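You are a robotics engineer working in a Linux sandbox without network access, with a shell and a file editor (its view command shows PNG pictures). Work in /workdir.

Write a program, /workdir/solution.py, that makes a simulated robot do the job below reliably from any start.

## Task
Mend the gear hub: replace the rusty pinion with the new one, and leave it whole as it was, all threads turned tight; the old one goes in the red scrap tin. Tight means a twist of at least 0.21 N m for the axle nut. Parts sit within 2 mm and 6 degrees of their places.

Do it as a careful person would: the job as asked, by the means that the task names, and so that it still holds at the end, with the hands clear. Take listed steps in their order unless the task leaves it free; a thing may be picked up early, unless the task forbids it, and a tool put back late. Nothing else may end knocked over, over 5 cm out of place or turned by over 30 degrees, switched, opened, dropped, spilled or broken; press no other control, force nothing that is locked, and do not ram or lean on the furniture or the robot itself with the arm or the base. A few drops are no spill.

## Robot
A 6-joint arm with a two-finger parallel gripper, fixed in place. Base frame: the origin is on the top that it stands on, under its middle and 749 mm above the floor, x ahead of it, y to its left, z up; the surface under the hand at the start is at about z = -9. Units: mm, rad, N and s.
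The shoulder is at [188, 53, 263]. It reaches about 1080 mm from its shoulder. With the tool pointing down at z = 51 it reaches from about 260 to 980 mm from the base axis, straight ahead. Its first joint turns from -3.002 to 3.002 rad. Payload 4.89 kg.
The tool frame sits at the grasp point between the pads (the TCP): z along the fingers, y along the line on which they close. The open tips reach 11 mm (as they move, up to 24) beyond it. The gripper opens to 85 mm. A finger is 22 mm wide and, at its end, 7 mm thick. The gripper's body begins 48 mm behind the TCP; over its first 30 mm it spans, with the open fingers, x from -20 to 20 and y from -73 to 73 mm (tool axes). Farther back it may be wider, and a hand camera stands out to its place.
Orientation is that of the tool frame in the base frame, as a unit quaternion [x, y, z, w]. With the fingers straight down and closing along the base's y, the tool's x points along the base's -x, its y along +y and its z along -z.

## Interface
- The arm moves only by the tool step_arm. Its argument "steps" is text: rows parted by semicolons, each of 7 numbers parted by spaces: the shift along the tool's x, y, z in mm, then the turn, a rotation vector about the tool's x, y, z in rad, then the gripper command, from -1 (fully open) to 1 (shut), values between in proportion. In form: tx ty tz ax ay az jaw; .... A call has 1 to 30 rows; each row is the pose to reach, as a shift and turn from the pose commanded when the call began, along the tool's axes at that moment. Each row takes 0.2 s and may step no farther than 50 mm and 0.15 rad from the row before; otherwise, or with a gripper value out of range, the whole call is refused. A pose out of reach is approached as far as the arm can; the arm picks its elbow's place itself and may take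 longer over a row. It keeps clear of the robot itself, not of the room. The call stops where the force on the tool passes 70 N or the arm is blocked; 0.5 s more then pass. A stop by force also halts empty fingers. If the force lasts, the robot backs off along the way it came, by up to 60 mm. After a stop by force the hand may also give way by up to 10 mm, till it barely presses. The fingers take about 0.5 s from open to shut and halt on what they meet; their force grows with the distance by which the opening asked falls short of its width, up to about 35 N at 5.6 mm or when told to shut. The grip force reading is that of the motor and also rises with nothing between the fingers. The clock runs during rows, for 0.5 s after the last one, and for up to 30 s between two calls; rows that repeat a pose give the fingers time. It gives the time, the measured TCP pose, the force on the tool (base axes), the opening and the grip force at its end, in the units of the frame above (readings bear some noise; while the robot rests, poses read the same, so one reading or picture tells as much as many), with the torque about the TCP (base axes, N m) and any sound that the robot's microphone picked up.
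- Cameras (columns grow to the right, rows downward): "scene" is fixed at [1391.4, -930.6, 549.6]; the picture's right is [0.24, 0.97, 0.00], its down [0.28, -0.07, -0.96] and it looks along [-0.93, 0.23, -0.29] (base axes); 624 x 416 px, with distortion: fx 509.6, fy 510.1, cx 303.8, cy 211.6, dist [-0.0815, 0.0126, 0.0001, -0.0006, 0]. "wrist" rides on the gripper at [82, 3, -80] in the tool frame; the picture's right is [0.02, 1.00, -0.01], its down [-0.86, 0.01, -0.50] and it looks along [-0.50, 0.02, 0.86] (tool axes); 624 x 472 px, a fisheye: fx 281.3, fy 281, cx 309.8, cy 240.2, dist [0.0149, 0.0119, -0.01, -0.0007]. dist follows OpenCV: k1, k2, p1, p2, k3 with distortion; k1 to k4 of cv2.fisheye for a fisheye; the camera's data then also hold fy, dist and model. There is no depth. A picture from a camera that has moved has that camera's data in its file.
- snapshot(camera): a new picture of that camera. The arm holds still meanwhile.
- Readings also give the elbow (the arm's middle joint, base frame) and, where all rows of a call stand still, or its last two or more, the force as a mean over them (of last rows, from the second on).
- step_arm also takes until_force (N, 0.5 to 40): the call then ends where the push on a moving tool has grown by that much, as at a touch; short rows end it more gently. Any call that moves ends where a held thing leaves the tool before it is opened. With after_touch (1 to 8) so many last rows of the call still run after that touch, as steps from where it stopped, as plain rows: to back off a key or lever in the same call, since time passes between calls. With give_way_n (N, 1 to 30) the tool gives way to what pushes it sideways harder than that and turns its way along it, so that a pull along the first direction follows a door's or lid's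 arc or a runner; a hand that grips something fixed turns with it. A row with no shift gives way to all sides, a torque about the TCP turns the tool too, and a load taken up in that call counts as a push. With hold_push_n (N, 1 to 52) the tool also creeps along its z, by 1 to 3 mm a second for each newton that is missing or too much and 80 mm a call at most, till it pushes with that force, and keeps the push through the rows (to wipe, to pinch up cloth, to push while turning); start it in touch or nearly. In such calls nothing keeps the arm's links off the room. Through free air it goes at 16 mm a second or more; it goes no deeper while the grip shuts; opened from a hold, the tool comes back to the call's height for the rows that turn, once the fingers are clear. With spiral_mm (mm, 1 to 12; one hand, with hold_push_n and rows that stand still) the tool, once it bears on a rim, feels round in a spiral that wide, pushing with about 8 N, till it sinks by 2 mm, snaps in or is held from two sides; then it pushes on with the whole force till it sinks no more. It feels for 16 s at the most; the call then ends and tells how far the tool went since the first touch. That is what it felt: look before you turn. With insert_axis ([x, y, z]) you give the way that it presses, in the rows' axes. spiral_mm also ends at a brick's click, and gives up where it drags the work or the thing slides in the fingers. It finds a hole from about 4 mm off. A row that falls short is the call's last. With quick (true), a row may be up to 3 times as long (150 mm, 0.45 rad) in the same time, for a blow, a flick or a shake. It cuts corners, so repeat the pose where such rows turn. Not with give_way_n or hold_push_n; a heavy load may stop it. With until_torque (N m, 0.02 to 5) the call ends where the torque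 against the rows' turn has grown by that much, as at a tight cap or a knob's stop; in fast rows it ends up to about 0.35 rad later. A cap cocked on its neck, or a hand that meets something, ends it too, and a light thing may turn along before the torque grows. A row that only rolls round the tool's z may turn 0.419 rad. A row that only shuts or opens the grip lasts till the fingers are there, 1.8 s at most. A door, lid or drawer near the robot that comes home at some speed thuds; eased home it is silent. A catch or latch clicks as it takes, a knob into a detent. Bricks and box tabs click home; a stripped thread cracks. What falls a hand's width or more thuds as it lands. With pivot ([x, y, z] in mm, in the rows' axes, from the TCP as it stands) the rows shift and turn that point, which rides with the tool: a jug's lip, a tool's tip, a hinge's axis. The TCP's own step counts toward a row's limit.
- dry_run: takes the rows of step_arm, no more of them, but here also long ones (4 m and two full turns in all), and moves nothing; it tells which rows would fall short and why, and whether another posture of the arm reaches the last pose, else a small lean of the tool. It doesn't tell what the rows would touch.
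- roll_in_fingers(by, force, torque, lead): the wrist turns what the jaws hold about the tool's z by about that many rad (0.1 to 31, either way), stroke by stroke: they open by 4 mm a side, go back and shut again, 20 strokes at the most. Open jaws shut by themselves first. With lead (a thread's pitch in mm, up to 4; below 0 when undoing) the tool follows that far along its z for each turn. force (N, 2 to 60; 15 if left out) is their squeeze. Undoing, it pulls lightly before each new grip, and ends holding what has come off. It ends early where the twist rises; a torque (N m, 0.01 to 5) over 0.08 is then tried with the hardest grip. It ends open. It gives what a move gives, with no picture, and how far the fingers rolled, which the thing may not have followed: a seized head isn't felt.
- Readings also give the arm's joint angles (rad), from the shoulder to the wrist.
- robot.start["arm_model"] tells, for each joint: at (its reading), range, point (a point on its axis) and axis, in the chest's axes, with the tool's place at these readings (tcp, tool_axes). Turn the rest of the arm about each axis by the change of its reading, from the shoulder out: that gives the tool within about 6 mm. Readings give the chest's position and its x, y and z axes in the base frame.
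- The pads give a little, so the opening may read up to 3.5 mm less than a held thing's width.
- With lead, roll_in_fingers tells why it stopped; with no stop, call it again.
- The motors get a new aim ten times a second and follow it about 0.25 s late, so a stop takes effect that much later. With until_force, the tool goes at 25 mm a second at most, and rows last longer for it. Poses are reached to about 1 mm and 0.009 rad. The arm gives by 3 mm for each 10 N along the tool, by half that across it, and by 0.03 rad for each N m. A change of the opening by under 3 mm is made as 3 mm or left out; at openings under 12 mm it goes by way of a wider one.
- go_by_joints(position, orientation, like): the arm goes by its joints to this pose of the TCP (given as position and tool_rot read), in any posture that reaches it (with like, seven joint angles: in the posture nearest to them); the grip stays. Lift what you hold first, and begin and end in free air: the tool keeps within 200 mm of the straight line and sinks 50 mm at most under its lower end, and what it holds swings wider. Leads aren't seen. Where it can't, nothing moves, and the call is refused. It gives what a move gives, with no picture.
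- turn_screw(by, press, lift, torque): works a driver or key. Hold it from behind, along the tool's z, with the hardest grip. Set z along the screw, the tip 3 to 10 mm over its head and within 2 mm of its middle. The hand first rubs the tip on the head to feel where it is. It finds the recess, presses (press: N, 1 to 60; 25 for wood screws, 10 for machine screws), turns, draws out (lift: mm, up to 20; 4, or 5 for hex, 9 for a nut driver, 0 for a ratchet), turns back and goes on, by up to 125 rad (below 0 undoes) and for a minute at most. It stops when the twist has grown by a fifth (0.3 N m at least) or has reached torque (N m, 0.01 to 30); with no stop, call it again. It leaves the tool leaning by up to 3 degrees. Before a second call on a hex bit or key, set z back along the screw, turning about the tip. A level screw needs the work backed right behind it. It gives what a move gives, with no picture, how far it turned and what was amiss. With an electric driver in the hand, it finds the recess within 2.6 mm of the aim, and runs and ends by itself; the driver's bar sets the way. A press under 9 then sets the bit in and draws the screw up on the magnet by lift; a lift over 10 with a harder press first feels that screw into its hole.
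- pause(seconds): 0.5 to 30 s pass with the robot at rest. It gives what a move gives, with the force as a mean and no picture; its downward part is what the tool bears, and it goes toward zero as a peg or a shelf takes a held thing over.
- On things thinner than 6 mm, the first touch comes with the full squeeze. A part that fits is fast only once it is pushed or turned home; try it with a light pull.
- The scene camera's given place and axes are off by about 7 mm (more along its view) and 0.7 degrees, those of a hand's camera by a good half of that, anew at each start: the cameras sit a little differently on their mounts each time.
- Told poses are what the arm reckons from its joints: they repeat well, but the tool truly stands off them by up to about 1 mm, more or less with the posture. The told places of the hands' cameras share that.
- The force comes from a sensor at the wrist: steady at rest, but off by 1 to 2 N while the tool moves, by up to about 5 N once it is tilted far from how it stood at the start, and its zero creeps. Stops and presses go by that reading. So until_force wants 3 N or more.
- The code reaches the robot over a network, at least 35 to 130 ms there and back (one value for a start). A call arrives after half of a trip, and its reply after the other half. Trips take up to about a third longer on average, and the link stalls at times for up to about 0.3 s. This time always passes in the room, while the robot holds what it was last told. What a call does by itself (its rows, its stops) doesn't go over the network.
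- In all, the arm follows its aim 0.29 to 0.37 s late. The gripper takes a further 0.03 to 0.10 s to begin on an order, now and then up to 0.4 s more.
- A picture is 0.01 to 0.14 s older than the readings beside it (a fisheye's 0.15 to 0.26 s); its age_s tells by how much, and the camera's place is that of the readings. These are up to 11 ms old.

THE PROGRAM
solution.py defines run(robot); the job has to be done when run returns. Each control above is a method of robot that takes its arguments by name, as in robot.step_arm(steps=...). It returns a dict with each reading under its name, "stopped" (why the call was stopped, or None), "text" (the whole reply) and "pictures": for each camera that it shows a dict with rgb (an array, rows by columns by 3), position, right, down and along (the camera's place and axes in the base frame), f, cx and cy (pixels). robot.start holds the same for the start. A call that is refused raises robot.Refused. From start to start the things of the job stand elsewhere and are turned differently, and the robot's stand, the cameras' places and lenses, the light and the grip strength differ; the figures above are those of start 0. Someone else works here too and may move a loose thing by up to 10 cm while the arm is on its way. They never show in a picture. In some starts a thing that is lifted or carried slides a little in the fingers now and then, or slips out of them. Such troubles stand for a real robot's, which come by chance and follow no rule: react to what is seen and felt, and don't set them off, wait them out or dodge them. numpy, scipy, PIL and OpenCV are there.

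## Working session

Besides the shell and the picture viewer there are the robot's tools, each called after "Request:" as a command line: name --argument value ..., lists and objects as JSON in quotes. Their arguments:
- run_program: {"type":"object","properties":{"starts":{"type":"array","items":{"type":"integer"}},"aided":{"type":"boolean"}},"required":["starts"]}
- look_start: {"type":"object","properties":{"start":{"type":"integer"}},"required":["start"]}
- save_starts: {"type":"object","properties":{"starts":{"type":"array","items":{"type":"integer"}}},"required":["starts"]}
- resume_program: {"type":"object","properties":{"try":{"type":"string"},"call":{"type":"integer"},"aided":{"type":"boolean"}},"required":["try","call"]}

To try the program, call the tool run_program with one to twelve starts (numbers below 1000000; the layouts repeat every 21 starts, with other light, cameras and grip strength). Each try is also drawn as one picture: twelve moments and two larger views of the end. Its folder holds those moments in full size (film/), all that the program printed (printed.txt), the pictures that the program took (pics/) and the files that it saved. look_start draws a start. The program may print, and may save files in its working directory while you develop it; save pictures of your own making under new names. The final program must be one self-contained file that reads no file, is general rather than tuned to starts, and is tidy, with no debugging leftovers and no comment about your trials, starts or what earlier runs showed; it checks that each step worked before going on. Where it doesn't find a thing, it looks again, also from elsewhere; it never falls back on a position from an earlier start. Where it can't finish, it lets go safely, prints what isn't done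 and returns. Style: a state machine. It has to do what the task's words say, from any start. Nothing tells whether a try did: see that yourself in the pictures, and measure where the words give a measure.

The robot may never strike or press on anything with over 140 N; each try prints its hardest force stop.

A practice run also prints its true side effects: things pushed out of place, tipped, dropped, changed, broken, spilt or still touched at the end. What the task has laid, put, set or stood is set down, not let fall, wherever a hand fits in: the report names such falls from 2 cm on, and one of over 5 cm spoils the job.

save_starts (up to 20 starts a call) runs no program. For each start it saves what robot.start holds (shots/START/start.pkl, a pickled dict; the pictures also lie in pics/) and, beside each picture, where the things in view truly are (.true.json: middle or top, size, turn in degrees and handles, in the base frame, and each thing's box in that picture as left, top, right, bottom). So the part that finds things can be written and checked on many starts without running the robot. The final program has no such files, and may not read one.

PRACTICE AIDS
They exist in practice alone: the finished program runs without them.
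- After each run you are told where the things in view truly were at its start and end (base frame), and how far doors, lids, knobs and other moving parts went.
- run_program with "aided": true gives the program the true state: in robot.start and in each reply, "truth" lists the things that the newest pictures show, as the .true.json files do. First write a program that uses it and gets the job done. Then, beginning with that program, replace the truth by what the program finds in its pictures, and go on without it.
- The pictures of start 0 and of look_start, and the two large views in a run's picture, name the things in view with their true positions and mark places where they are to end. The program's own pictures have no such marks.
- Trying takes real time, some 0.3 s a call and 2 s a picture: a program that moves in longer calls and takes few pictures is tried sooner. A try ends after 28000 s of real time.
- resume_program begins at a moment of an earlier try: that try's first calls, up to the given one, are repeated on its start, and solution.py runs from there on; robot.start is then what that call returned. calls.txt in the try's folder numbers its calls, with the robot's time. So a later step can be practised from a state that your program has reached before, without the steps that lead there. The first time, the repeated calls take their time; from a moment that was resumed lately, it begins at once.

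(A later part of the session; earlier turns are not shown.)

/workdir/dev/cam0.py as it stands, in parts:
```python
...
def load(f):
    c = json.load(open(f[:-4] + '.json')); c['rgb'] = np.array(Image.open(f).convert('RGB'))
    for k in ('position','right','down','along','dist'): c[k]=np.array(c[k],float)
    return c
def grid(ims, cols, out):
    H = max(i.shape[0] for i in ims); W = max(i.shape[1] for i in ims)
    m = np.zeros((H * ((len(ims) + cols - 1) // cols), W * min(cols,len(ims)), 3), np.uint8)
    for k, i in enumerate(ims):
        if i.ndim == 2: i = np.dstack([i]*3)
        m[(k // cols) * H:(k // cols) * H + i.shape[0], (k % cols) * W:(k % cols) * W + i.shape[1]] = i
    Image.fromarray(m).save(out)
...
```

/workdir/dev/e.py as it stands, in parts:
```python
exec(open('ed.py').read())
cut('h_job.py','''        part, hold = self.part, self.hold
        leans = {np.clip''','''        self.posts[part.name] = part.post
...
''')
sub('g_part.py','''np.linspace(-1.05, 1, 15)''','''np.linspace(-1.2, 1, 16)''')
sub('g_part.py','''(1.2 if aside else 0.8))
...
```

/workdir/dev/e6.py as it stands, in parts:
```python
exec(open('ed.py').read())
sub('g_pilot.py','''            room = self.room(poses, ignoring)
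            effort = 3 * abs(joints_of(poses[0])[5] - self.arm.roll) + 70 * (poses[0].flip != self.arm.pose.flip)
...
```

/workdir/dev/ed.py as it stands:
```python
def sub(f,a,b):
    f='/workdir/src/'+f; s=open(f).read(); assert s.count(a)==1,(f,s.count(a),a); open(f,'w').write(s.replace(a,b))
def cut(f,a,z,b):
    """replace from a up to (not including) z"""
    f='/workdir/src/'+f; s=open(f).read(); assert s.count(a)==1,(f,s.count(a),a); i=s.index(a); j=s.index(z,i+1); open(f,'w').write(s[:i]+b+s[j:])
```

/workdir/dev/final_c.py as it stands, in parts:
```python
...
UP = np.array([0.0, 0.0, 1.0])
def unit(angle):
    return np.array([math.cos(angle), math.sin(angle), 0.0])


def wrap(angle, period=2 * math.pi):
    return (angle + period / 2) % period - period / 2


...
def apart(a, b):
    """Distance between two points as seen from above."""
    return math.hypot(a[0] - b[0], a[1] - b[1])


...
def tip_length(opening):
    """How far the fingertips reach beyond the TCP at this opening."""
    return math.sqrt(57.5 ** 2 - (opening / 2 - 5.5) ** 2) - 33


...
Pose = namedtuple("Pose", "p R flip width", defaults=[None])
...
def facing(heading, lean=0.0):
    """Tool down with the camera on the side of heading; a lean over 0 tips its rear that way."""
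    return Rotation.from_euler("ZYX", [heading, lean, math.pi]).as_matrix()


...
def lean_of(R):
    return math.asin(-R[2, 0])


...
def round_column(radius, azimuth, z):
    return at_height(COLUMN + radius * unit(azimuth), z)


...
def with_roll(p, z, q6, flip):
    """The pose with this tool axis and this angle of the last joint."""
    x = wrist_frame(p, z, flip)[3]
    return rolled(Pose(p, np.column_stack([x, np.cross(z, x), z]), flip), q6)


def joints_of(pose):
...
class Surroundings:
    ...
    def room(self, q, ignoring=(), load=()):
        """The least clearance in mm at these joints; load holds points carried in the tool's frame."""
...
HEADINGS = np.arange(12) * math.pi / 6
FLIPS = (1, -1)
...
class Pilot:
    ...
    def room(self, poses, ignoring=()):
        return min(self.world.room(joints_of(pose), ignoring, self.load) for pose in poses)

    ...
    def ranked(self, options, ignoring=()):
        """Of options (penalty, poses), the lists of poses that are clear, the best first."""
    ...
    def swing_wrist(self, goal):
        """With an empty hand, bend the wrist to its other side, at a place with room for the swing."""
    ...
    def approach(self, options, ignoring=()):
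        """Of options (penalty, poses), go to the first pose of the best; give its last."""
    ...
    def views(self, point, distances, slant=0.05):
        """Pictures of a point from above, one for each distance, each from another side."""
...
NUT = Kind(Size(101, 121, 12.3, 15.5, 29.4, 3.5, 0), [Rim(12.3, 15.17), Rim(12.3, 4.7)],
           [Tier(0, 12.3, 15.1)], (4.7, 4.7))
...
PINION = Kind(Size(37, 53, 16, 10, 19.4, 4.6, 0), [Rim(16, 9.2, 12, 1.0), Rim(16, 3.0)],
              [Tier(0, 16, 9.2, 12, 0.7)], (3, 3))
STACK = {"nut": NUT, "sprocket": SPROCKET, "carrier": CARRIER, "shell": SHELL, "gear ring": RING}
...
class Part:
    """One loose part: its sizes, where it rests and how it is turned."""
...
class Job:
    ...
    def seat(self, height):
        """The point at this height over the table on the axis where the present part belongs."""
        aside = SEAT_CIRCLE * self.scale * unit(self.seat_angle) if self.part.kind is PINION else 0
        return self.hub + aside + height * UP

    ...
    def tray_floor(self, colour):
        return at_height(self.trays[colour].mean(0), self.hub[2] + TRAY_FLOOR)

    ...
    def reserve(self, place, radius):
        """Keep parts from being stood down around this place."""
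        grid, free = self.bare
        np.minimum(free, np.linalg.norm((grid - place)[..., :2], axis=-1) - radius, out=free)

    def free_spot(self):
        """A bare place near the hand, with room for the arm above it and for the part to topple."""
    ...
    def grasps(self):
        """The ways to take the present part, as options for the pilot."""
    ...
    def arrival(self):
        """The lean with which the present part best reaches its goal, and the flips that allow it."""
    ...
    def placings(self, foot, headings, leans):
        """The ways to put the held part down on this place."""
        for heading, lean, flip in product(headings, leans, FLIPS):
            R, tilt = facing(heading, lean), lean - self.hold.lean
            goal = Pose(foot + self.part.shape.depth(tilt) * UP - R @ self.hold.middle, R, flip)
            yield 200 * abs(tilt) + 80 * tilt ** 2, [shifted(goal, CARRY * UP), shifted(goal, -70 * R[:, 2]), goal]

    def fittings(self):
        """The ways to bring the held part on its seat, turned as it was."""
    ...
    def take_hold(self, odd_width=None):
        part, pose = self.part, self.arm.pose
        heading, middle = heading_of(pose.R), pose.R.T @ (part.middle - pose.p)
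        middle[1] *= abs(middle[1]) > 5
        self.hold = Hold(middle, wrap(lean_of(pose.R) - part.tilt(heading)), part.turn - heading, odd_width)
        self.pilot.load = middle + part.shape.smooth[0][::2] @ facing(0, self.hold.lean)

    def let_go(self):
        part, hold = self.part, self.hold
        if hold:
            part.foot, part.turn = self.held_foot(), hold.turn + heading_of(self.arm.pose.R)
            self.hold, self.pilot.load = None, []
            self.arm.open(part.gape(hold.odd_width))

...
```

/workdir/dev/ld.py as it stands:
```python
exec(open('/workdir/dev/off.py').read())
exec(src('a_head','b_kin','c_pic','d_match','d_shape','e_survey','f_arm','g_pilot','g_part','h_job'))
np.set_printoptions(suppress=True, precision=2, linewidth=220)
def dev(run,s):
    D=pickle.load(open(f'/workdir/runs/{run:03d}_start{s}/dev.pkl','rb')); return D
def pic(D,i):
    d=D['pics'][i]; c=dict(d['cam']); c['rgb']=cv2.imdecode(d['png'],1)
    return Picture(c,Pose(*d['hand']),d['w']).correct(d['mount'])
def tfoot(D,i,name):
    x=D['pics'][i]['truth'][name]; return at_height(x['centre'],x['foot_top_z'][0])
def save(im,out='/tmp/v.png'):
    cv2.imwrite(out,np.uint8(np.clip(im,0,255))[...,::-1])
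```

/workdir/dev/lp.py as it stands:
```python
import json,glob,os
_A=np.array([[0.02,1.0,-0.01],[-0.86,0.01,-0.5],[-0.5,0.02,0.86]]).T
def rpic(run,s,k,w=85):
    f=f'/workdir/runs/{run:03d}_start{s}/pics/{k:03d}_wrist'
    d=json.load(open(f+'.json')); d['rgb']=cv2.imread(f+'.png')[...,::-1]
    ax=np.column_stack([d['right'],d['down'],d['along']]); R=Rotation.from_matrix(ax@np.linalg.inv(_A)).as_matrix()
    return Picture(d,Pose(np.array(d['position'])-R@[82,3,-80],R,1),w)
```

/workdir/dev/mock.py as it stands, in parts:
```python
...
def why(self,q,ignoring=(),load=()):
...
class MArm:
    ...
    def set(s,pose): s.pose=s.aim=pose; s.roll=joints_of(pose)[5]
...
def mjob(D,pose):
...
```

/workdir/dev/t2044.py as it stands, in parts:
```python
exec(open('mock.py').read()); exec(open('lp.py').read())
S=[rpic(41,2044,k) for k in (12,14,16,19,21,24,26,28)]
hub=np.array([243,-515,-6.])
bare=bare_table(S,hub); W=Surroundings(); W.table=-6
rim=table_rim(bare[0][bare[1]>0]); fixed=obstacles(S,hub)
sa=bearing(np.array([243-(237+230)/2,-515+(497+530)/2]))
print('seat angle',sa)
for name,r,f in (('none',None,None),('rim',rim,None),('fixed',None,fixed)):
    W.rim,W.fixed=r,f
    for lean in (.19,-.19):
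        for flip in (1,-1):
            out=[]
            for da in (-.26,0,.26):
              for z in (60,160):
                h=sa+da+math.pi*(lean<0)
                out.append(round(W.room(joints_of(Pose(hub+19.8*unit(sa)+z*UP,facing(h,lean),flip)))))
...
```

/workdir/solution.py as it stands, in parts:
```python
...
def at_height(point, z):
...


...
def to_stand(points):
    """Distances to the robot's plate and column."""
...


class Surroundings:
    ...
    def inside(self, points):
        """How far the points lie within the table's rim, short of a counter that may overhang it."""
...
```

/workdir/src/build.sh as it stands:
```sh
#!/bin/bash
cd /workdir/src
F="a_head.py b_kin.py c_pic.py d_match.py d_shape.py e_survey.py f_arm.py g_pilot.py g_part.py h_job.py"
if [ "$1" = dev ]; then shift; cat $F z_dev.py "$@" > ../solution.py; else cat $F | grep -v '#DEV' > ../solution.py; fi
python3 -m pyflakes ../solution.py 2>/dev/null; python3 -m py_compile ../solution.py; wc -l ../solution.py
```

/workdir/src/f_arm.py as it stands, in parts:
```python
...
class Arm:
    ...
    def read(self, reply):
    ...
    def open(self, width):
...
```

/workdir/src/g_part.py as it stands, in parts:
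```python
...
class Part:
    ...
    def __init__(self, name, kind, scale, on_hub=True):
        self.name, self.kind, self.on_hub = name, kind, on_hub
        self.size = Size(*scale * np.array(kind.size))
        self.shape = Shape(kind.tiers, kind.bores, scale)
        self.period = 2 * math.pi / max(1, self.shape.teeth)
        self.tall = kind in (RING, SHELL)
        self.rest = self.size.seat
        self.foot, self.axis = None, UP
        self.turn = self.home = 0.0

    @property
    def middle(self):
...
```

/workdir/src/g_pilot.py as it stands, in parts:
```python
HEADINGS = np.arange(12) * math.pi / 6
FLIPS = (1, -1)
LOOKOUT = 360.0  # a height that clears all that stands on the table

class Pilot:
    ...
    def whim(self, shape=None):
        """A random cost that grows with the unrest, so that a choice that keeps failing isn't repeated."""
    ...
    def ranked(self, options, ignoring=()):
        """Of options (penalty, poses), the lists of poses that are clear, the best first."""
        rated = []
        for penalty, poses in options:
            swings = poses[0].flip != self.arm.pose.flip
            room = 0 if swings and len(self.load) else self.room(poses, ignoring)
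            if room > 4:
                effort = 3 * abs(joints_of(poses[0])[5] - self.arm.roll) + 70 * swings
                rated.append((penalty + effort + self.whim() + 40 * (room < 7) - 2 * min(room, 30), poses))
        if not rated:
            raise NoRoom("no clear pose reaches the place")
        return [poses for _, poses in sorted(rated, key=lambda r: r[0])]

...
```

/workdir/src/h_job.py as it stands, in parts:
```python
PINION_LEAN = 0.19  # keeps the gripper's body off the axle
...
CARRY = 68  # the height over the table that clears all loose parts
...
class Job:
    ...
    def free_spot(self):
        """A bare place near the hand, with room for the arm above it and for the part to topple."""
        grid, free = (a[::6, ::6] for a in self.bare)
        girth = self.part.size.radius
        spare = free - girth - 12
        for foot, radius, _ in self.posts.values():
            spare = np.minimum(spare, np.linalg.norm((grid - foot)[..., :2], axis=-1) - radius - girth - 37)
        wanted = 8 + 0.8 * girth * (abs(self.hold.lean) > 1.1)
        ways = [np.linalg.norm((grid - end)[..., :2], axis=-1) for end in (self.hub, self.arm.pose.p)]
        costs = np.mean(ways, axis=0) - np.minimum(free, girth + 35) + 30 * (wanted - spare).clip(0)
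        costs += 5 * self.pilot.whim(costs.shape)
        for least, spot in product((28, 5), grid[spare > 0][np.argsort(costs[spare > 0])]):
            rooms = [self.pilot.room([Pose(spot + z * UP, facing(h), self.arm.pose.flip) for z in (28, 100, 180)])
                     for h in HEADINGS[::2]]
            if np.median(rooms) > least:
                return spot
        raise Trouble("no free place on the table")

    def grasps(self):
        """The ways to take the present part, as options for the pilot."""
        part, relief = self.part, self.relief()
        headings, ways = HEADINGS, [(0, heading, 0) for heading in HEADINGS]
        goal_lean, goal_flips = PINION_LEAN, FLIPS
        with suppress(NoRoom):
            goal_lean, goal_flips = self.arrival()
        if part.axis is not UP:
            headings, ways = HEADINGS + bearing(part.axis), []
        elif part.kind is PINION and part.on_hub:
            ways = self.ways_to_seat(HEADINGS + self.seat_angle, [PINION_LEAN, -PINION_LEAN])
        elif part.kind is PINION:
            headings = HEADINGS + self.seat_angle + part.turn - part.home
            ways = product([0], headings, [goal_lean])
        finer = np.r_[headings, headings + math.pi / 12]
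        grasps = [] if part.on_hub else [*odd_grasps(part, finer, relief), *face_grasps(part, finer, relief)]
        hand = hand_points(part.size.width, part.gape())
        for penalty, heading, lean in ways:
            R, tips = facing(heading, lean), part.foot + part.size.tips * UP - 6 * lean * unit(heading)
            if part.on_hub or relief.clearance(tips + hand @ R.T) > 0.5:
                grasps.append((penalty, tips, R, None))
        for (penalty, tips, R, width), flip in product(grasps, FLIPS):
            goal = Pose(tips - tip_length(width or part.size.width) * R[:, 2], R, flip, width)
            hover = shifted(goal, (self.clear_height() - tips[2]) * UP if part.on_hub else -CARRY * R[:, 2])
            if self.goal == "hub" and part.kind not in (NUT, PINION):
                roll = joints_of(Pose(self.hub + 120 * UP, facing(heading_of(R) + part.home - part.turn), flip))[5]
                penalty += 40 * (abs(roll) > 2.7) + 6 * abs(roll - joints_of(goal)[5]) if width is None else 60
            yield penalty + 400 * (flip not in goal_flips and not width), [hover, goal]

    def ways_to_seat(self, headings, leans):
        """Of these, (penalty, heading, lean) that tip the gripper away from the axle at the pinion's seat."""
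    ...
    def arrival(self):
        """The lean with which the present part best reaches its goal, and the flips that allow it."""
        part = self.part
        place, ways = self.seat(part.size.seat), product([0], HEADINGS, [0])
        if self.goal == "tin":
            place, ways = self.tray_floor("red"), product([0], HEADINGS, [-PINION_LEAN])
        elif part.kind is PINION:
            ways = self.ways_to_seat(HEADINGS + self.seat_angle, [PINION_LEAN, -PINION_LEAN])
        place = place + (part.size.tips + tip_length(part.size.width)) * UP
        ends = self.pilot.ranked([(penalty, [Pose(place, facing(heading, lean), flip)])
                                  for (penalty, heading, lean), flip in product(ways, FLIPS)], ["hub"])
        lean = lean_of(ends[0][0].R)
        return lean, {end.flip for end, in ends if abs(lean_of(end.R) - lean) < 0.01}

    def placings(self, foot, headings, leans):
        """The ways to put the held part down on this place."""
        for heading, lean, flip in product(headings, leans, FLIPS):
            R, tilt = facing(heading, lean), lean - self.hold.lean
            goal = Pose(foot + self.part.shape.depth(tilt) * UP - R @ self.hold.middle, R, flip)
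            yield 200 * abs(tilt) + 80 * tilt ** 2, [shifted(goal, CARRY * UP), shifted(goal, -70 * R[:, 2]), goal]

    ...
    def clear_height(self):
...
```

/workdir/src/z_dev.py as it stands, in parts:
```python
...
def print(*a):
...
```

View /tmp/v.png

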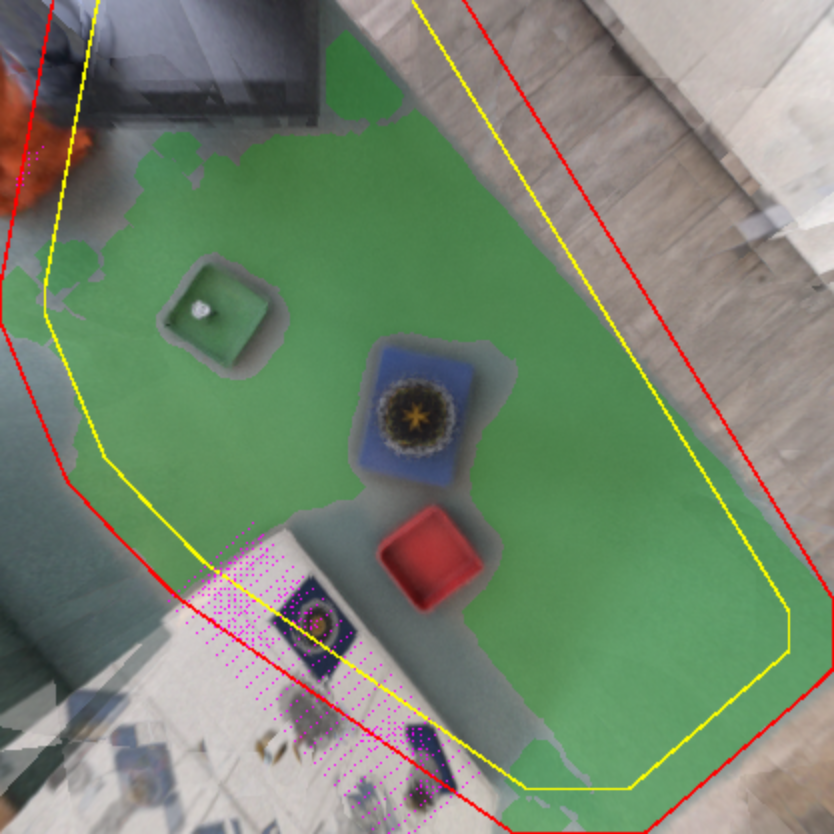

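```bash
cd /workdir; grep -n "go_by_joints" runs/041_start2044/calls.txt | cut -c1-260; tail -3 runs/041_start2044/calls.txt | cut -c1-300; cd dev; cat >> t2044.py <<'E'
W.rim,W.fixed=rim,fixed
W.posts={'hub':(hub,45,121),'ring':(np.array([384,-765,-6.]),33,37),'shell':(np.array([413,-645,-6.]),45,52),'car':(np.array([97,-540,-6.]),22,26),'spr':(np.array([249,-344,-6.]),37,11),'nut':(np.array([383,-540,-6.]),15,12)}
def swings(W,fl):
    out=[]
    for radius, azimuth, z, q6 in product((330, 400), np.arange(-1.5, 1.6, 0.25), (200, 235), (-1.57, 1.57)):
            before = with_roll(round_column(radius, azimuth, z), -UP, q6, -fl)
            way = np.linspace(joints_of(before), joints_of(before._replace(flip=fl)), 13)
            rooms = [W.room(q) for q in way]
            out.append((round(min(rooms)),int(np.argmin(rooms)),radius,azimuth,z,q6))
    return sorted(out)[::-1][:8]
print(*swings(W,1),sep='\n'); W.rim=None; print(); print(*swings(W,1),sep='\n')
E
python t2044.py | tail -17
```

```text
247:247 419.9 s go_by_joints
653 1312.1 s step_arm
654 1313.7 s step_arm
655 1317.0 s step_arm
(48, 7, 400, np.float64(-1.25), 200, 1.57)
(46, 7, 400, np.float64(-1.25), 200, -1.57)
(37, 7, 330, np.float64(-1.25), 200, 1.57)
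(36, 7, 330, np.float64(-1.25), 235, 1.57)
(35, 7, 330, np.float64(-1.25), 200, -1.57)
(34, 7, 330, np.float64(-1.25), 235, -1.57)
(21, 0, 400, np.float64(-1.25), 235, 1.57)
(21, 0, 400, np.float64(-1.25), 235, -1.57)

(79, 0, 330, np.float64(0.25), 200, 1.57)
(79, 0, 330, np.float64(0.25), 200, -1.57)
(79, 0, 330, np.float64(0.0), 200, 1.57)
(79, 0, 330, np.float64(0.0), 200, -1.57)
(79, 0, 330, np.float64(-0.25), 200, 1.57)
(79, 0, 330, np.float64(-0.25), 200, -1.57)
(79, 0, 330, np.float64(-0.5), 200, 1.57)
(79, 0, 330, np.float64(-0.5), 200, -1.57)
```

```bash
cd /workdir/dev; cat ed.py; nproc; python - <<'E'
import pickle
R=pickle.load(open('rims.pkl','rb')); print(len(R), sorted(R))
E
cat > flipt.py <<'E'
exec(open('mock.py').read())
import sys
from multiprocessing import Pool
R=pickle.load(open('rims.pkl','rb'))
MArm.open=lambda s,w:None; MArm.picture=lambda s:None
def _sw(s,g): s.swings+=1; s.set(g)
MArm.swing=_sw; MArm.swings=0
class _R: Refused=KeyError
MArm.robot=_R
def one(k):
    cv2.setNumThreads(1); rng=np.random.default_rng(k)
    D=pickle.load(open(R[k]['f'],'rb')); J=mjob(D,with_roll(D['hub']+160*UP,-UP,2.1,1)); P,A=J.pilot,J.arm
    for n in list(J.posts):
        if n!='hub': del J.posts[n]
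    J.hold=None; J.setbacks=0
    J.seat_angle=rng.uniform(-3.14,3.14)
    J.stack=[Part(n,kd,J.scale) for n,kd in STACK.items()]
    old,new=Part('rusty pinion',PINION,J.scale),Part('new pinion',PINION,J.scale,False); new.foot=J.tray_floor('green')+20*unit(rng.uniform(0,7))
    J.plan=[(p,'table') for p in J.stack]+[(old,'tin')]+[(p,'hub') for p in [new]+J.stack[::-1]]
    odd=0; st=''; notes=[]; canswing=True
    try:
      while J.plan and odd<5:
        part=J.part; st='look'
        if A.pose.flip==1 and canswing:
            try: P.swing_wrist(A.pose._replace(flip=-1))
            except NoRoom: notes.append('noswing'); canswing=False
        if J.goal=='tin': next(P.views(J.tray_floor('red'),[250,320]))
        if part.on_hub or J.goal=='hub': next(P.views(J.hub+100*UP,[150,170,240]))
        if part.on_hub: part.foot=J.seat(part.rest)
        else:
            if A.pose.flip==1 and canswing:
                with suppress(NoRoom): P.swing_wrist(A.pose._replace(flip=-1))
            next(P.views(part.foot+(part.size.height+15)*UP,[150,170,240]))
        st='grasp'; J.posts.pop(part.name,None)
        g=P.approach(J.grasps(),['hub'] if apart(part.foot,J.hub)<130 else []); h=A.pose; A.set(g); J.take_hold(g.width); A.set(h); part.on_hub=False
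        st='put'
        if g.width: J.reserve(part.foot,60)
        if g.width or J.goal=='table':
            spot=J.free_spot(); next(P.views(spot,[240],-0.05)); g2=P.approach(J.placings(spot,HEADINGS,[J.hold.lean]))
        elif J.goal=='tin': g2=P.approach(J.placings(J.tray_floor('red'),HEADINGS,[J.hold.lean,-.2,-.5]))
        else: g2=P.approach(J.fittings(),['hub'])
        h=A.pose; A.set(g2); J.let_go(); A.set(h)
        notes.append('+-'[g2.flip<0])
        if J.goal=='hub' and not g.width:
            part.on_hub=True
            if part.kind not in (NUT,PINION) and abs(wrap(part.turn-part.home))>.02: notes.append(f'SPIN {part.name}')
        else: J.posts[part.name]=part.post
        if g.width: odd+=1
        else: J.plan.pop(0)
      return f'{k}: ok sw {A.swings} odd {odd} '+''.join(notes)
    except Trouble as t: return f'{k}: FAIL {st} {J.part.name} {J.goal} {t} flip {A.pose.flip} '+''.join(notes)
with Pool(2) as p: print('\n'.join(p.map(one,[int(a) for a in sys.argv[1:]] or sorted(R),1)))
E
time python flipt.py 2>&1 | grep -v leaflet
```

```text
def sub(f,a,b):
    f='/workdir/src/'+f; s=open(f).read(); assert s.count(a)==1,(f,s.count(a),a); open(f,'w').write(s.replace(a,b))
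def cut(f,a,z,b):
    """replace from a up to (not including) z"""
    f='/workdir/src/'+f; s=open(f).read(); assert s.count(a)==1,(f,s.count(a),a); i=s.index(a); j=s.index(z,i+1); open(f,'w').write(s[:i]+b+s[j:])
2
24 [0, 1, 2, 3, 4, 5, 6, 7, 8, 9, 10, 11, 12, 13, 14, 15, 16, 17, 18, 19, 10006, 10038, 11050, 11068]
0: FAIL put gear ring hub no clear pose reaches the place flip -1 +++++--
1: ok sw 1 odd 1 -------------
2: ok sw 1 odd 0 ------------
3: ok sw 1 odd 1 -------------
4: ok sw 1 odd 0 ------------
5: ok sw 1 odd 0 ------------
6: ok sw 1 odd 1 -------------
7: FAIL put gear ring hub no clear pose reaches the place flip -1 -------
8: ok sw 24 odd 0 ++++++++++++
9: ok sw 24 odd 0 ++++++++++++
10: ok sw 1 odd 0 ------------
11: FAIL put new pinion hub no clear pose reaches the place flip 1 ------
12: FAIL put shell table no free place on the table flip -1 ---
13: FAIL put shell table no free place on the table flip -1 ---
14: FAIL put gear ring hub no clear pose reaches the place flip -1 -----++
15: ok sw 1 odd 0 ------------
16: FAIL put gear ring hub no clear pose reaches the place flip -1 -------
17: ok sw 1 odd 0 ------------
18: FAIL put shell table no free place on the table flip -1 ---
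19: ok sw 1 odd 0 ------------
10006: FAIL put gear ring table no free place on the table flip -1 ----
10038: FAIL put gear ring table no free place on the table flip -1 ----
11050: FAIL put gear ring hub no clear pose reaches the place flip -1 +++++--
11068: FAIL put shell table no free place on the table flip -1 ---
real	6m18.645s
user	10m39.387s
sys	0m1.351s
```

```bash
cd /workdir/runs; for d in 03[0-9]_* 04*; do n=$(grep -c go_by_joints $d/calls.txt 2>/dev/null); [ "$n" != 0 ] && echo "$d $n $(grep go_by_joints $d/calls.txt | awk '{printf "%d ",$2}') | $(tail -1 $d/printed.txt | cut -c1-20)"; done; python - <<'E'
import pickle,glob
f=sorted(glob.glob('/workdir/shots/*/start.pkl'))[0]
m=pickle.load(open(f,'rb'))['arm_model']; print(m)
E
```

```text
034_start1050 1 7  | left [('nut', 'table
034_start1092 1 7  | left [('nut', 'table
037_start2001 1 334  | The hub is mended: n
037_start2002 2 485 532  | The hub is mended: n
037_start2006 1 342  | The hub is mended: n
037_start2011 6 1409 1466 2221 2282 3752 3807  | Not done: nut to the
038_start2012 2 395 450  | The hub is mended: n
038_start2014 2 351 920  | The hub is mended: n
038_start2017 3 516 611 1792  | Not done: new pinion
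038_start2018 1 386  | The hub is mended: n
038_start2019 2 343 562  | The hub is mended: n
039_start106 4 401 565 783 1110  | left [] clock 1277.5
039_start108 6 341 453 535 588 813 977  | left [] clock 1278.8
039_start115 4 1064 1078 1089 1113  | left [('carrier', 't
040_start1050 1 7  | left [] clock 1006.9
040_start6 2 417 619  | left [] clock 1340.4
041_start2040 2 331 641  | The hub is mended: n
041_start2043 1 343  | The hub is mended: n
041_start2044 1 419  | Not done: new pinion
{'at': [-1.18002, 0.01763, 0.0, 1.83225, 1.84935, 1.5708, -1.17967], 'range': [[-2.96706, 2.96706], [-1.65806, 1.95477], [0.0, 0.0], [0.03491, 2.86234], [-1.15192, 4.76475], [-2.96706, 2.96706], [-3.05433, 3.05433]], 'point': [[60.0, 0.0, 0.0], [187.6, 52.6, 0.0], [187.6, 52.6, 0.0], [69.3, -4.3, 425.0], [212.9, -352.7, 317.0], [330.3, -304.3, 317.0], [368.4, -396.7, 216.9]], 'axis': [[0.0, 0.0, 1.0], [0.9246, 0.3809, 0.0], [0.0, 0.0, 0.0], [0.9246, 0.3809, 0.0], [-0.9246, -0.3809, 0.0], [-0.3809, 0.9246, 0.0005], [-0.0002, 0.0004, -1.0]], 'slides': [False, False, False, False, False, False, False], 'tcp': [368.3, -396.7, 74.9], 'tool_axes': [[-1.0, 0.0004, 0.0002], [0.0004, 1.0, 0.0004], [-0.0002, 0.0004, -1.0]]}
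```

```bash
cd /workdir/dev; python - <<'E'
exec(open('ed.py').read())
cut('h_job.py','''        place, ways = self.seat(part.size.seat), product([0], HEADINGS, [0])''','''    def placings(self''','''        place, ways = self.seat(part.size.seat), product([0], HEADINGS, [0])
        above = self.clear_height() - place[2]
        if self.goal == "tin":
            place, ways, above = self.tray_floor("red"), product([0], HEADINGS, [-PINION_LEAN]), CARRY
        elif part.kind is PINION:
            ways = self.ways_to_seat(HEADINGS + self.seat_angle, [PINION_LEAN, -PINION_LEAN])
        place = place + (part.size.tips + tip_length(part.size.width)) * UP
        ends = self.pilot.ranked([(penalty, [Pose(place + z * UP, facing(heading, lean), flip) for z in (0, above + 8)])
                                  for (penalty, heading, lean), flip in product(ways, FLIPS)], ["hub"])
        lean = lean_of(ends[0][0].R)
        return lean, {end.flip for end, _ in ends if abs(lean_of(end.R) - lean) < 0.01}

''')
sub('h_job.py','''        for least, spot in product((28, 5), grid[spare > 0][np.argsort(costs[spare > 0])]):
            rooms = [self.pilot.room([Pose(spot + z * UP, facing(h), self.arm.pose.flip) for z in (28, 100, 180)])
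''','''        spots = grid[spare > 0][np.argsort(costs[spare > 0])]
        for (least, top), spot in product([(28, 180), (5, 180), (5, 100)], spots):
            rooms = [self.pilot.room([Pose(spot + z * UP, facing(h), self.arm.pose.flip) for z in (28, 100, top)])
''')
E
time python flipt.py 0 7 11 12 13 14 16 18 10006 10038 11050 11068 2>&1 | grep -v leaflet
```

```text
0: ok sw 20 odd 0 +++++--+++++
7: ok sw 13 odd 0 --+++--+++--
11: FAIL put new pinion hub no clear pose reaches the place flip 1 ------
12: ok sw 1 odd 0 ------------
13: FAIL put shell table no clear pose reaches the place flip -1 ---
14: ok sw 24 odd 0 ++++++++++++
16: ok sw 13 odd 0 --+++--+++--
18: FAIL put shell table no clear pose reaches the place flip -1 ---
10006: FAIL put gear ring table no free place on the table flip -1 ----
10038: ok sw 3 odd 0 -------+----
11050: ok sw 20 odd 0 +++++--+++++
11068: FAIL put shell table no free place on the table flip -1 ---
real	3m39.896s
user	5m44.921s
sys	0m0.827s
```

```bash
cd /workdir/dev; sed -e 's/^    except Trouble as t: return/    except Trouble as t:\n      print("hub",J.hub,"seat",J.seat_angle,"hold",J.hold,"g",g.p,g.flip,g.width)\n      L=P.load; P.load=[]; print("arr",J.arrival()); A.pose=A.pose._replace(flip=-A.pose.flip); print("arr",J.arrival()); A.pose=A.pose._replace(flip=-A.pose.flip); P.load=L\n      for pen,ps in J.fittings(): print(pen,ps[0].flip,[why(P.world,joints_of(p)) for p in ps])\n      return/' flipt.py > /tmp/f2.py; python /tmp/f2.py 11 2>&1 | grep -v leaflet
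```

```text
hub [ 348.75 -170.68  -10.12] seat -2.3325791266094265 hold Hold(middle=array([-9.  ,  0.  , 18.33]), lean=-0.9066666666666667, turn=-1.8562110781769638, odd_width=np.float64(19.73615706433104)) g [  49.94 -233.4    20.39] 1 19.73615706433104
arr (0.18999999999999997, {1, -1})
arr (0.18999999999999997, {1, -1})
25.0 1 [('fpole', 3, 63, 21), ('fpole', 0, 63, -26)]
25.0 -1 [('lo', 3, 0, 0), ('stand', 2, 82, -26)]
11: FAIL put new pinion hub no clear pose reaches the place flip 1 ------
```

```bash
cd /workdir/dev; python - <<'E'
exec(open('ed.py').read())
sub('g_pilot.py','''self.arm.roll) + 70 * swings
''','''self.arm.roll) + 20 * swings + 55 * (poses[0].flip < 0)
''')
sub('g_pilot.py','''FLIPS = (1, -1)
''','''FLIPS = (1, -1)  # the first lets the hand rise higher, and is preferred
''')
sub('h_job.py','''        for (penalty, tips, R, width), flip in product(grasps, FLIPS):
''','''        for (penalty, tips, R, width), (flip, whim) in product(grasps, zip(FLIPS, self.pilot.whim(2))):
''')
sub('h_job.py','''            yield penalty + 400 * (flip not in''','''            yield penalty + whim + 400 * (flip not in''')
E
sed -i 's/J.placings(spot,HEADINGS,\[J.hold.lean\])/J.placings(spot,HEADINGS,{np.clip(J.hold.lean,-m,m) for m in (1.45,1,.9,.8,.65)})/' flipt.py
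(time timeout 570 python flipt.py) 2>&1 | grep -v leaflet
```

```text
real	9m30.021s
user	0m0.522s
sys	0m0.086s
```

```bash
cd /workdir/dev; (time timeout 570 python whole.py) 2>&1 | grep -v leaflet
```

```text
6 new pinion hub from [  60. -276.   33.] 1 0.56 to [552. -71.  -2.] inside 171.0
12 new pinion hub from [ 219. -216.   32.] 1 -0.47 to [ 395. -249.   -1.] inside 144.0
10006 new pinion hub from [  63. -278.   31.] 1 -0.61 to [ 162. -371.   -1.] inside 88.0
10006 new pinion hub from [ 160. -369.   28.] 1 0.12 to [ 597. -176.   -1.] inside 80.0
10006 new pinion hub from [ 597. -173.   28.] 1 0.12 to [522.  19.  -1.] inside 84.0
1 new pinion hub from [  86. -253.   26.] 1 -0.76 to [ 118. -435.   -6.] inside 185.0
7 new pinion hub from [  -5. -392.   27.] 1 -0.61 to [ 383. -434.   -6.] inside 108.0
13 new pinion hub from [   2. -348.   29.] 1 -0.61 to [ 339. -330.   -4.] inside 124.0
19 new pinion hub from [ 155. -240.   30.] 1 -0.47 to [ 212. -384.   -5.] inside 140.0
0: ok rows 437 sw 0 odd 0 sv 41
1: ok rows 564 sw 4 odd 1 sv 133
2: ok rows 455 sw 2 odd 0 sv 134
3: ok rows 581 sw 4 odd 0 sv 132
4: ok rows 388 sw 0 odd 0 sv 37
5: ok rows 400 sw 0 odd 0 sv 137
6: ok rows 629 sw 4 odd 1 sv 102
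7: ok rows 460 sw 0 odd 1 sv 78
8: ok rows 401 sw 0 odd 0 sv 133
9: ok rows 372 sw 0 odd 0 sv 141
10: ok rows 399 sw 0 odd 0 sv 131
11: FAIL put new pinion hub no clear pose reaches the place sv 133
12: ok rows 414 sw 0 odd 1 sv 121
13: ok rows 417 sw 0 odd 1 sv 70
14: ok rows 372 sw 0 odd 0 sv 140
15: ok rows 430 sw 0 odd 0 sv 88
16: ok rows 395 sw 0 odd 0 sv 83
17: ok rows 380 sw 0 odd 0 sv 65
18: ok rows 399 sw 0 odd 0 sv 92
19: ok rows 621 sw 4 odd 1 sv 137
10006: ok rows 854 sw 4 odd 3 sv 103
10038: ok rows 456 sw 0 odd 0 sv 55
11050: ok rows 446 sw 0 odd 0 sv 42
11068: ok rows 437 sw 0 odd 0 sv 92

real	4m27.459s
user	8m22.123s
sys	0m1.247s
```

```bash
cd /workdir/dev; pkill -f flipt.py; sed -i 's/J.placings(spot,HEADINGS,\[J.hold.lean\])/J.placings(spot,HEADINGS,{np.clip(J.hold.lean,-m,m) for m in (1.45,1,.9,.8,.65)})/' whole.py
python - <<'E'
s=open('whole.py').read()
s=s.replace("        st='grasp';","""        if part is new:
            print(k,'hub',J.hub,'seat',J.seat_angle,'arr',J.arrival(),'foot',part.foot)
            for lean in (.19,-.19):
              for flip in FLIPS: print('   ',lean,flip,[why(P.world,joints_of(Pose(J.seat(37)+z*UP,facing(J.seat_angle+math.pi*(lean<0),lean),flip)))[:3]+(round(P.room([Pose(J.seat(37)+z*UP,facing(J.seat_angle+math.pi*(lean<0),lean),flip)],['hub'])),) for z in (29,135)])
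        st='grasp';""")
open('/tmp/w2.py','w').write(s)
E
python /tmp/w2.py 10006 | grep -v leaflet;  python /tmp/w2.py 11 | grep -v leaflet
```

```text
10006 hub [ 261.95 -225.73   -1.5 ] seat 1.3776745448138379 arr (0.19000000000000003, {-1}) foot [  52.  -269.     2.5]
    0.19 1 [('hi', 2, -15, -15), ('endstand', 0, 33, 33)]
    0.19 -1 [('stand', 5, 55, 55), ('sh', 3, 88, 88)]
    -0.19 1 [('hi', 2, -15, -15), ('endstand', 0, 33, 33)]
    -0.19 -1 [('stand', 4, 55, 55), ('stand', 6, 98, 98)]
10006 new pinion hub from [  63. -278.   31.] 1 -0.61 to [ 162. -371.   -1.] inside 88.0
10006 hub [ 261.95 -225.73   -1.5 ] seat 1.3776745448138379 arr (0.19000000000000003, {-1}) foot [ 161.95 -370.73   -1.5 ]
    0.19 1 [('hi', 2, -15, -15), ('endstand', 0, 33, 33)]
    0.19 -1 [('stand', 5, 55, 55), ('sh', 3, 88, 88)]
    -0.19 1 [('hi', 2, -15, -15), ('endstand', 0, 33, 33)]
    -0.19 -1 [('stand', 4, 55, 55), ('stand', 6, 98, 98)]
10006 new pinion hub from [ 160. -369.   28.] 1 0.12 to [ 597. -176.   -1.] inside 80.0
10006 hub [ 261.95 -225.73   -1.5 ] seat 1.3776745448138379 arr (0.19000000000000003, {-1}) foot [ 596.95 -175.73   -1.5 ]
    0.19 1 [('hi', 2, -15, -15), ('endstand', 0, 33, 33)]
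    0.19 -1 [('stand', 5, 55, 55), ('sh', 3, 88, 88)]
    -0.19 1 [('hi', 2, -15, -15), ('endstand', 0, 33, 33)]
    -0.19 -1 [('stand', 4, 55, 55), ('stand', 6, 98, 98)]
10006 new pinion hub from [ 597. -173.   28.] 1 0.12 to [522.  19.  -1.] inside 84.0
10006 hub [ 261.95 -225.73   -1.5 ] seat 1.3776745448138379 arr (0.19000000000000003, {-1}) foot [521.95  19.27  -1.5 ]
    0.19 1 [('hi', 2, -15, -15), ('endstand', 0, 33, 33)]
    0.19 -1 [('stand', 5, 55, 55), ('sh', 3, 88, 88)]
    -0.19 1 [('hi', 2, -15, -15), ('endstand', 0, 33, 33)]
    -0.19 -1 [('stand', 4, 55, 55), ('stand', 6, 98, 98)]
10006: ok rows 854 sw 4 odd 3 sv 103
11 hub [ 348.75 -170.68  -10.12] seat 1.8549319566941673 arr (0.19000000000000003, {1, -1}) foot [  48.   -224.     -6.12]
    0.19 1 [('hi', 2, 10, 10), ('endstand', 0, 48, 48)]
    0.19 -1 [('up', 0, 110, 95), ('sh', 3, 108, 108)]
    -0.19 1 [('hi', 2, 10, 10), ('endstand', 0, 48, 48)]
    -0.19 -1 [('up', 0, 110, 95), ('up', 0, 118, 118)]
11 new pinion hub from [  50. -233.   20.] 1 -0.91 to [ 324. -391.  -10.] inside 144.0
11 hub [ 348.75 -170.68  -10.12] seat 1.8549319566941673 arr (0.19000000000000003, {1, -1}) foot [ 323.75 -390.68  -10.12]
    0.19 1 [('hi', 2, 10, 10), ('endstand', 0, 48, 48)]
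    0.19 -1 [('up', 0, 110, 95), ('sh', 3, 108, 108)]
    -0.19 1 [('hi', 2, 10, 10), ('endstand', 0, 48, 48)]
    -0.19 -1 [('up', 0, 110, 95), ('up', 0, 118, 118)]
11: ok rows 421 sw 0 odd 1 sv 133
```

```bash
cd /workdir/dev; python - <<'E'
exec(open('ed.py').read())
cut('h_job.py','''        for (least, top), spot in product([(28, 180)''','''            if np.median(rooms) > least''','''        now, both = [self.arm.pose.flip], {self.arm.pose.flip, self.part.flip}
        for (least, top, flips), spot in product([(28, 180, both), (5, 180, both), (5, 180, now), (5, 100, now)], spots):
            rooms = [self.pilot.room([Pose(spot + z * UP, facing(h), flip) for z in (28, 100, top) for flip in flips])
                     for h in HEADINGS[::2]]
''')
sub('h_job.py','''            goal_lean, goal_flips = self.arrival()
''','''            goal_lean, goal_flips = self.arrival()
        part.flip = max(goal_flips)
''')
sub('g_part.py','''        self.turn = self.home = 0.0
''','''        self.turn = self.home = 0.0
        self.flip = 1  # of the wrist that can bring it to its goal
''')
E
awk 'length>120' ../src/h_job.py; python /tmp/w2.py 10006 6 | grep -v "leaflet\|^    "
```

```text
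        print('seats', np.degrees(angles), np.round([s.score for s in seen], 2), np.degrees([s.phase % part.period for s in seen]).round(1), *[(s.foot - t)[:2] for s, t in zip(seen, seats)], red / blue)  #DEV
        for (least, top, flips), spot in product([(28, 180, both), (5, 180, both), (5, 180, now), (5, 100, now)], spots):
10006 hub [ 261.95 -225.73   -1.5 ] seat 1.3776745448138379 arr (0.19000000000000003, {-1}) foot [  52.  -269.     2.5]
10006 new pinion hub from [  63. -278.   31.] 1 -0.61 to [522.  19.  -1.] inside 84.0
10006 hub [ 261.95 -225.73   -1.5 ] seat 1.3776745448138379 arr (0.19000000000000003, {-1}) foot [521.95  19.27  -1.5 ]
6 hub [ 262.41 -225.65   -2.05] seat 1.3988376604193977 arr (0.19, {-1}) foot [  52.   -269.      1.95]
6 new pinion hub from [  60. -276.   33.] 1 0.56 to [552. -56.  -2.] inside 156.0
6 hub [ 262.41 -225.65   -2.05] seat 1.3988376604193977 arr (0.19, {-1}) foot [552.41 -55.65  -2.05]
10006: ok rows 719 sw 4 odd 1 sv 103
6: ok rows 640 sw 4 odd 1 sv 102
```

```bash
cd /workdir/dev; python - <<'E'
exec(open('ed.py').read())
sub('h_job.py','''        spots = grid[spare > 0][np.argsort(costs[spare > 0])]
        now, both = [self.arm.pose.flip], {self.arm.pose.flip, self.part.flip}
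        for (least, top, flips), spot in product([(28, 180, both), (5, 180, both), (5, 180, now), (5, 100, now)], spots):
''','''        now, both = {self.arm.pose.flip}, {self.arm.pose.flip, self.part.flip}
        demands = (28, 180, both), (5, 180, both), (5, 180, now), (5, 100, now)
        for (least, top, flips), spot in product(demands, grid[spare > 0][np.argsort(costs[spare > 0])]):
''')
E
sed -i "s/print('\\\\n'.join(p.map(one,\(.*\),1)))/[print(r,flush=True) for r in p.imap(one,\1,1)]/" flipt.py; tail -1 flipt.py; (time timeout 575 python flipt.py 0 7 11 12 13 14 16 18 10006 10038 11050 11068) 2>&1 | grep -v leaflet
```

```text
with Pool(2) as p: [print(r,flush=True) for r in p.imap(one,[int(a) for a in sys.argv[1:]] or sorted(R),1)]
0: ok sw 36 odd 0 ++++++++++++
7: ok sw 36 odd 0 ++++++-+++++
11: ok sw 40 odd 1 +++++++++++++
12: ok sw 36 odd 0 ++++++++++++
13: ok sw 36 odd 0 ++++++-+++++
14: ok sw 36 odd 0 ++++++++++++
16: ok sw 36 odd 0 ++++++++++++
18: ok sw 36 odd 0 ++++++++++++
10006: ok sw 36 odd 0 ++++++++++++
10038: ok sw 36 odd 0 ++++++++++++
11050: ok sw 36 odd 0 ++++++-+++++
11068: ok sw 36 odd 0 ++++++++++++

real	3m44.963s
user	7m18.961s
sys	0m0.644s
```

```bash
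cd /workdir/dev; cat > mc.py <<'E'
exec(open('mock.py').read())
import sys
from multiprocessing import Pool
R=pickle.load(open('rims.pkl','rb'))
MArm.open=lambda s,w:None; MArm.picture=lambda s:None
def _sw(s,g): s.swings+=1; s.set(g)
MArm.swing=_sw; MArm.swings=0
class _R: Refused=KeyError
MArm.robot=_R
def moved(J,part,rng):
    for _ in range(50):
        f=at_height(part.foot+rng.uniform(40,100)*unit(rng.uniform(0,7)),J.hub[2]); r=part.size.radius
        if to_stand(at_height(f,80)[None])[0]<r+5 or J.pilot.world.inside(f)<-45+r or apart(f,J.hub)<95+r: continue
        if any(apart(f,J.tray_floor(c))<60+r for c in J.trays) or any(apart(f,p[0])<p[1]+r+8 for n,p in J.posts.items() if n!=part.name): continue
        if J.pilot.world.fixed is not None and J.pilot.world.fixed.query(f+10*UP)[0]<r+25: continue
        return f
    return part.foot
def one(a):
    k,seed=a
    cv2.setNumThreads(1); rng=np.random.default_rng(k*100+seed)
    D=pickle.load(open(R[k]['f'],'rb')); J=mjob(D,with_roll(D['hub']+160*UP,-UP,2.1,1)); P,A=J.pilot,J.arm
    for n in list(J.posts):
        if n!='hub': del J.posts[n]
    J.hold=None; J.setbacks=0
    J.seat_angle=rng.uniform(-3.14,3.14)
    J.stack=[Part(n,kd,J.scale) for n,kd in STACK.items()]
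    old,new=Part('rusty pinion',PINION,J.scale),Part('new pinion',PINION,J.scale,False); new.foot=J.tray_floor('green')+22*unit(rng.uniform(0,7))
    J.plan=[(p,'table') for p in J.stack]+[(old,'tin')]+[(p,'hub') for p in [new]+J.stack[::-1]]
    odd=0; st=''; notes=[]; fresh=True
    while J.plan and J.setbacks<=20:
      P.unrest=20*max(0,J.setbacks-3)
      try:
        part=J.part; st='look'
        if fresh and J.goal=='hub':
            part.foot=moved(J,part,rng); part.turn=rng.uniform(-3,3) if part is new else part.turn; where=part.foot
            if part.name in J.posts: J.posts[part.name]=part.post
        fresh=False; back=J.hold is not None
        if not back:
            if J.goal=='tin': next(P.views(J.tray_floor('red'),[250,320]))
            if part.on_hub or J.goal=='hub': next(P.views(J.hub+100*UP,[150,170,240]))
            if part.on_hub: part.foot=J.seat(part.rest)
            else: next(P.views(part.foot+(part.size.height+15)*UP,[150,170,240]))
            st='grasp'; J.posts.pop(part.name,None)
            g=P.approach(J.grasps(),['hub'] if apart(part.foot,J.hub)<130 else []); h=A.pose; A.set(g); J.take_hold(g.width); A.set(h); part.on_hub=False
            if g.width: J.reserve(part.foot,60)
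        st='put'; aside=back or g.width
        if aside or J.goal=='table':
            st='park'; spot=J.free_spot(); next(P.views(spot,[240],-0.05)); g2=P.approach(J.placings(spot,HEADINGS,{np.clip(J.hold.lean,-m,m) for m in (1.45,1,.9,.8,.65)}))
        elif J.goal=='tin': g2=P.approach(J.placings(J.tray_floor('red'),HEADINGS,[J.hold.lean,-.2,-.5]))
        else: g2=P.approach(J.fittings(),['hub'])
        h=A.pose; A.set(g2); J.let_go(); A.set(h)
        notes.append('+-'[g2.flip<0])
        if J.goal=='hub' and not aside:
            part.on_hub=True
            if part.kind not in (NUT,PINION) and abs(wrap(part.turn-part.home))>.02: notes.append(f'[SPIN {part.name}]')
        else: J.posts[part.name]=part.post
        if aside and J.goal!='table': odd+=1; J.setbacks+=bool(g.width)
        else: J.plan.pop(0); J.setbacks=0; fresh=True
      except Trouble as t:
        J.setbacks+=1+2*(st in('look','grasp')); n=f'[{st} {J.part.name}: {t}]'
        if n not in notes: notes.append(n)
    return f'{k},{seed}: {"FAIL at %s in %d"%(where.round(),P.world.inside(where)) if J.plan else "ok"} sw {A.swings} odd {odd} '+''.join(notes)
if __name__=='__main__':
  jobs=[tuple(map(int,a.split(','))) for a in sys.argv[1:] if ',' in a] or [(k,int(s)) for s in sys.argv[1:] for k in sorted(R)]
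  with Pool(2) as p: [print(r,flush=True) for r in p.imap(one,jobs,1)]
E
nohup python mc.py 1 2 3 > /tmp/mc.txt 2>&1 &
cd ../src; ./build.sh; awk 'length>120' ../solution.py
```

```text
1890 ../solution.py
```

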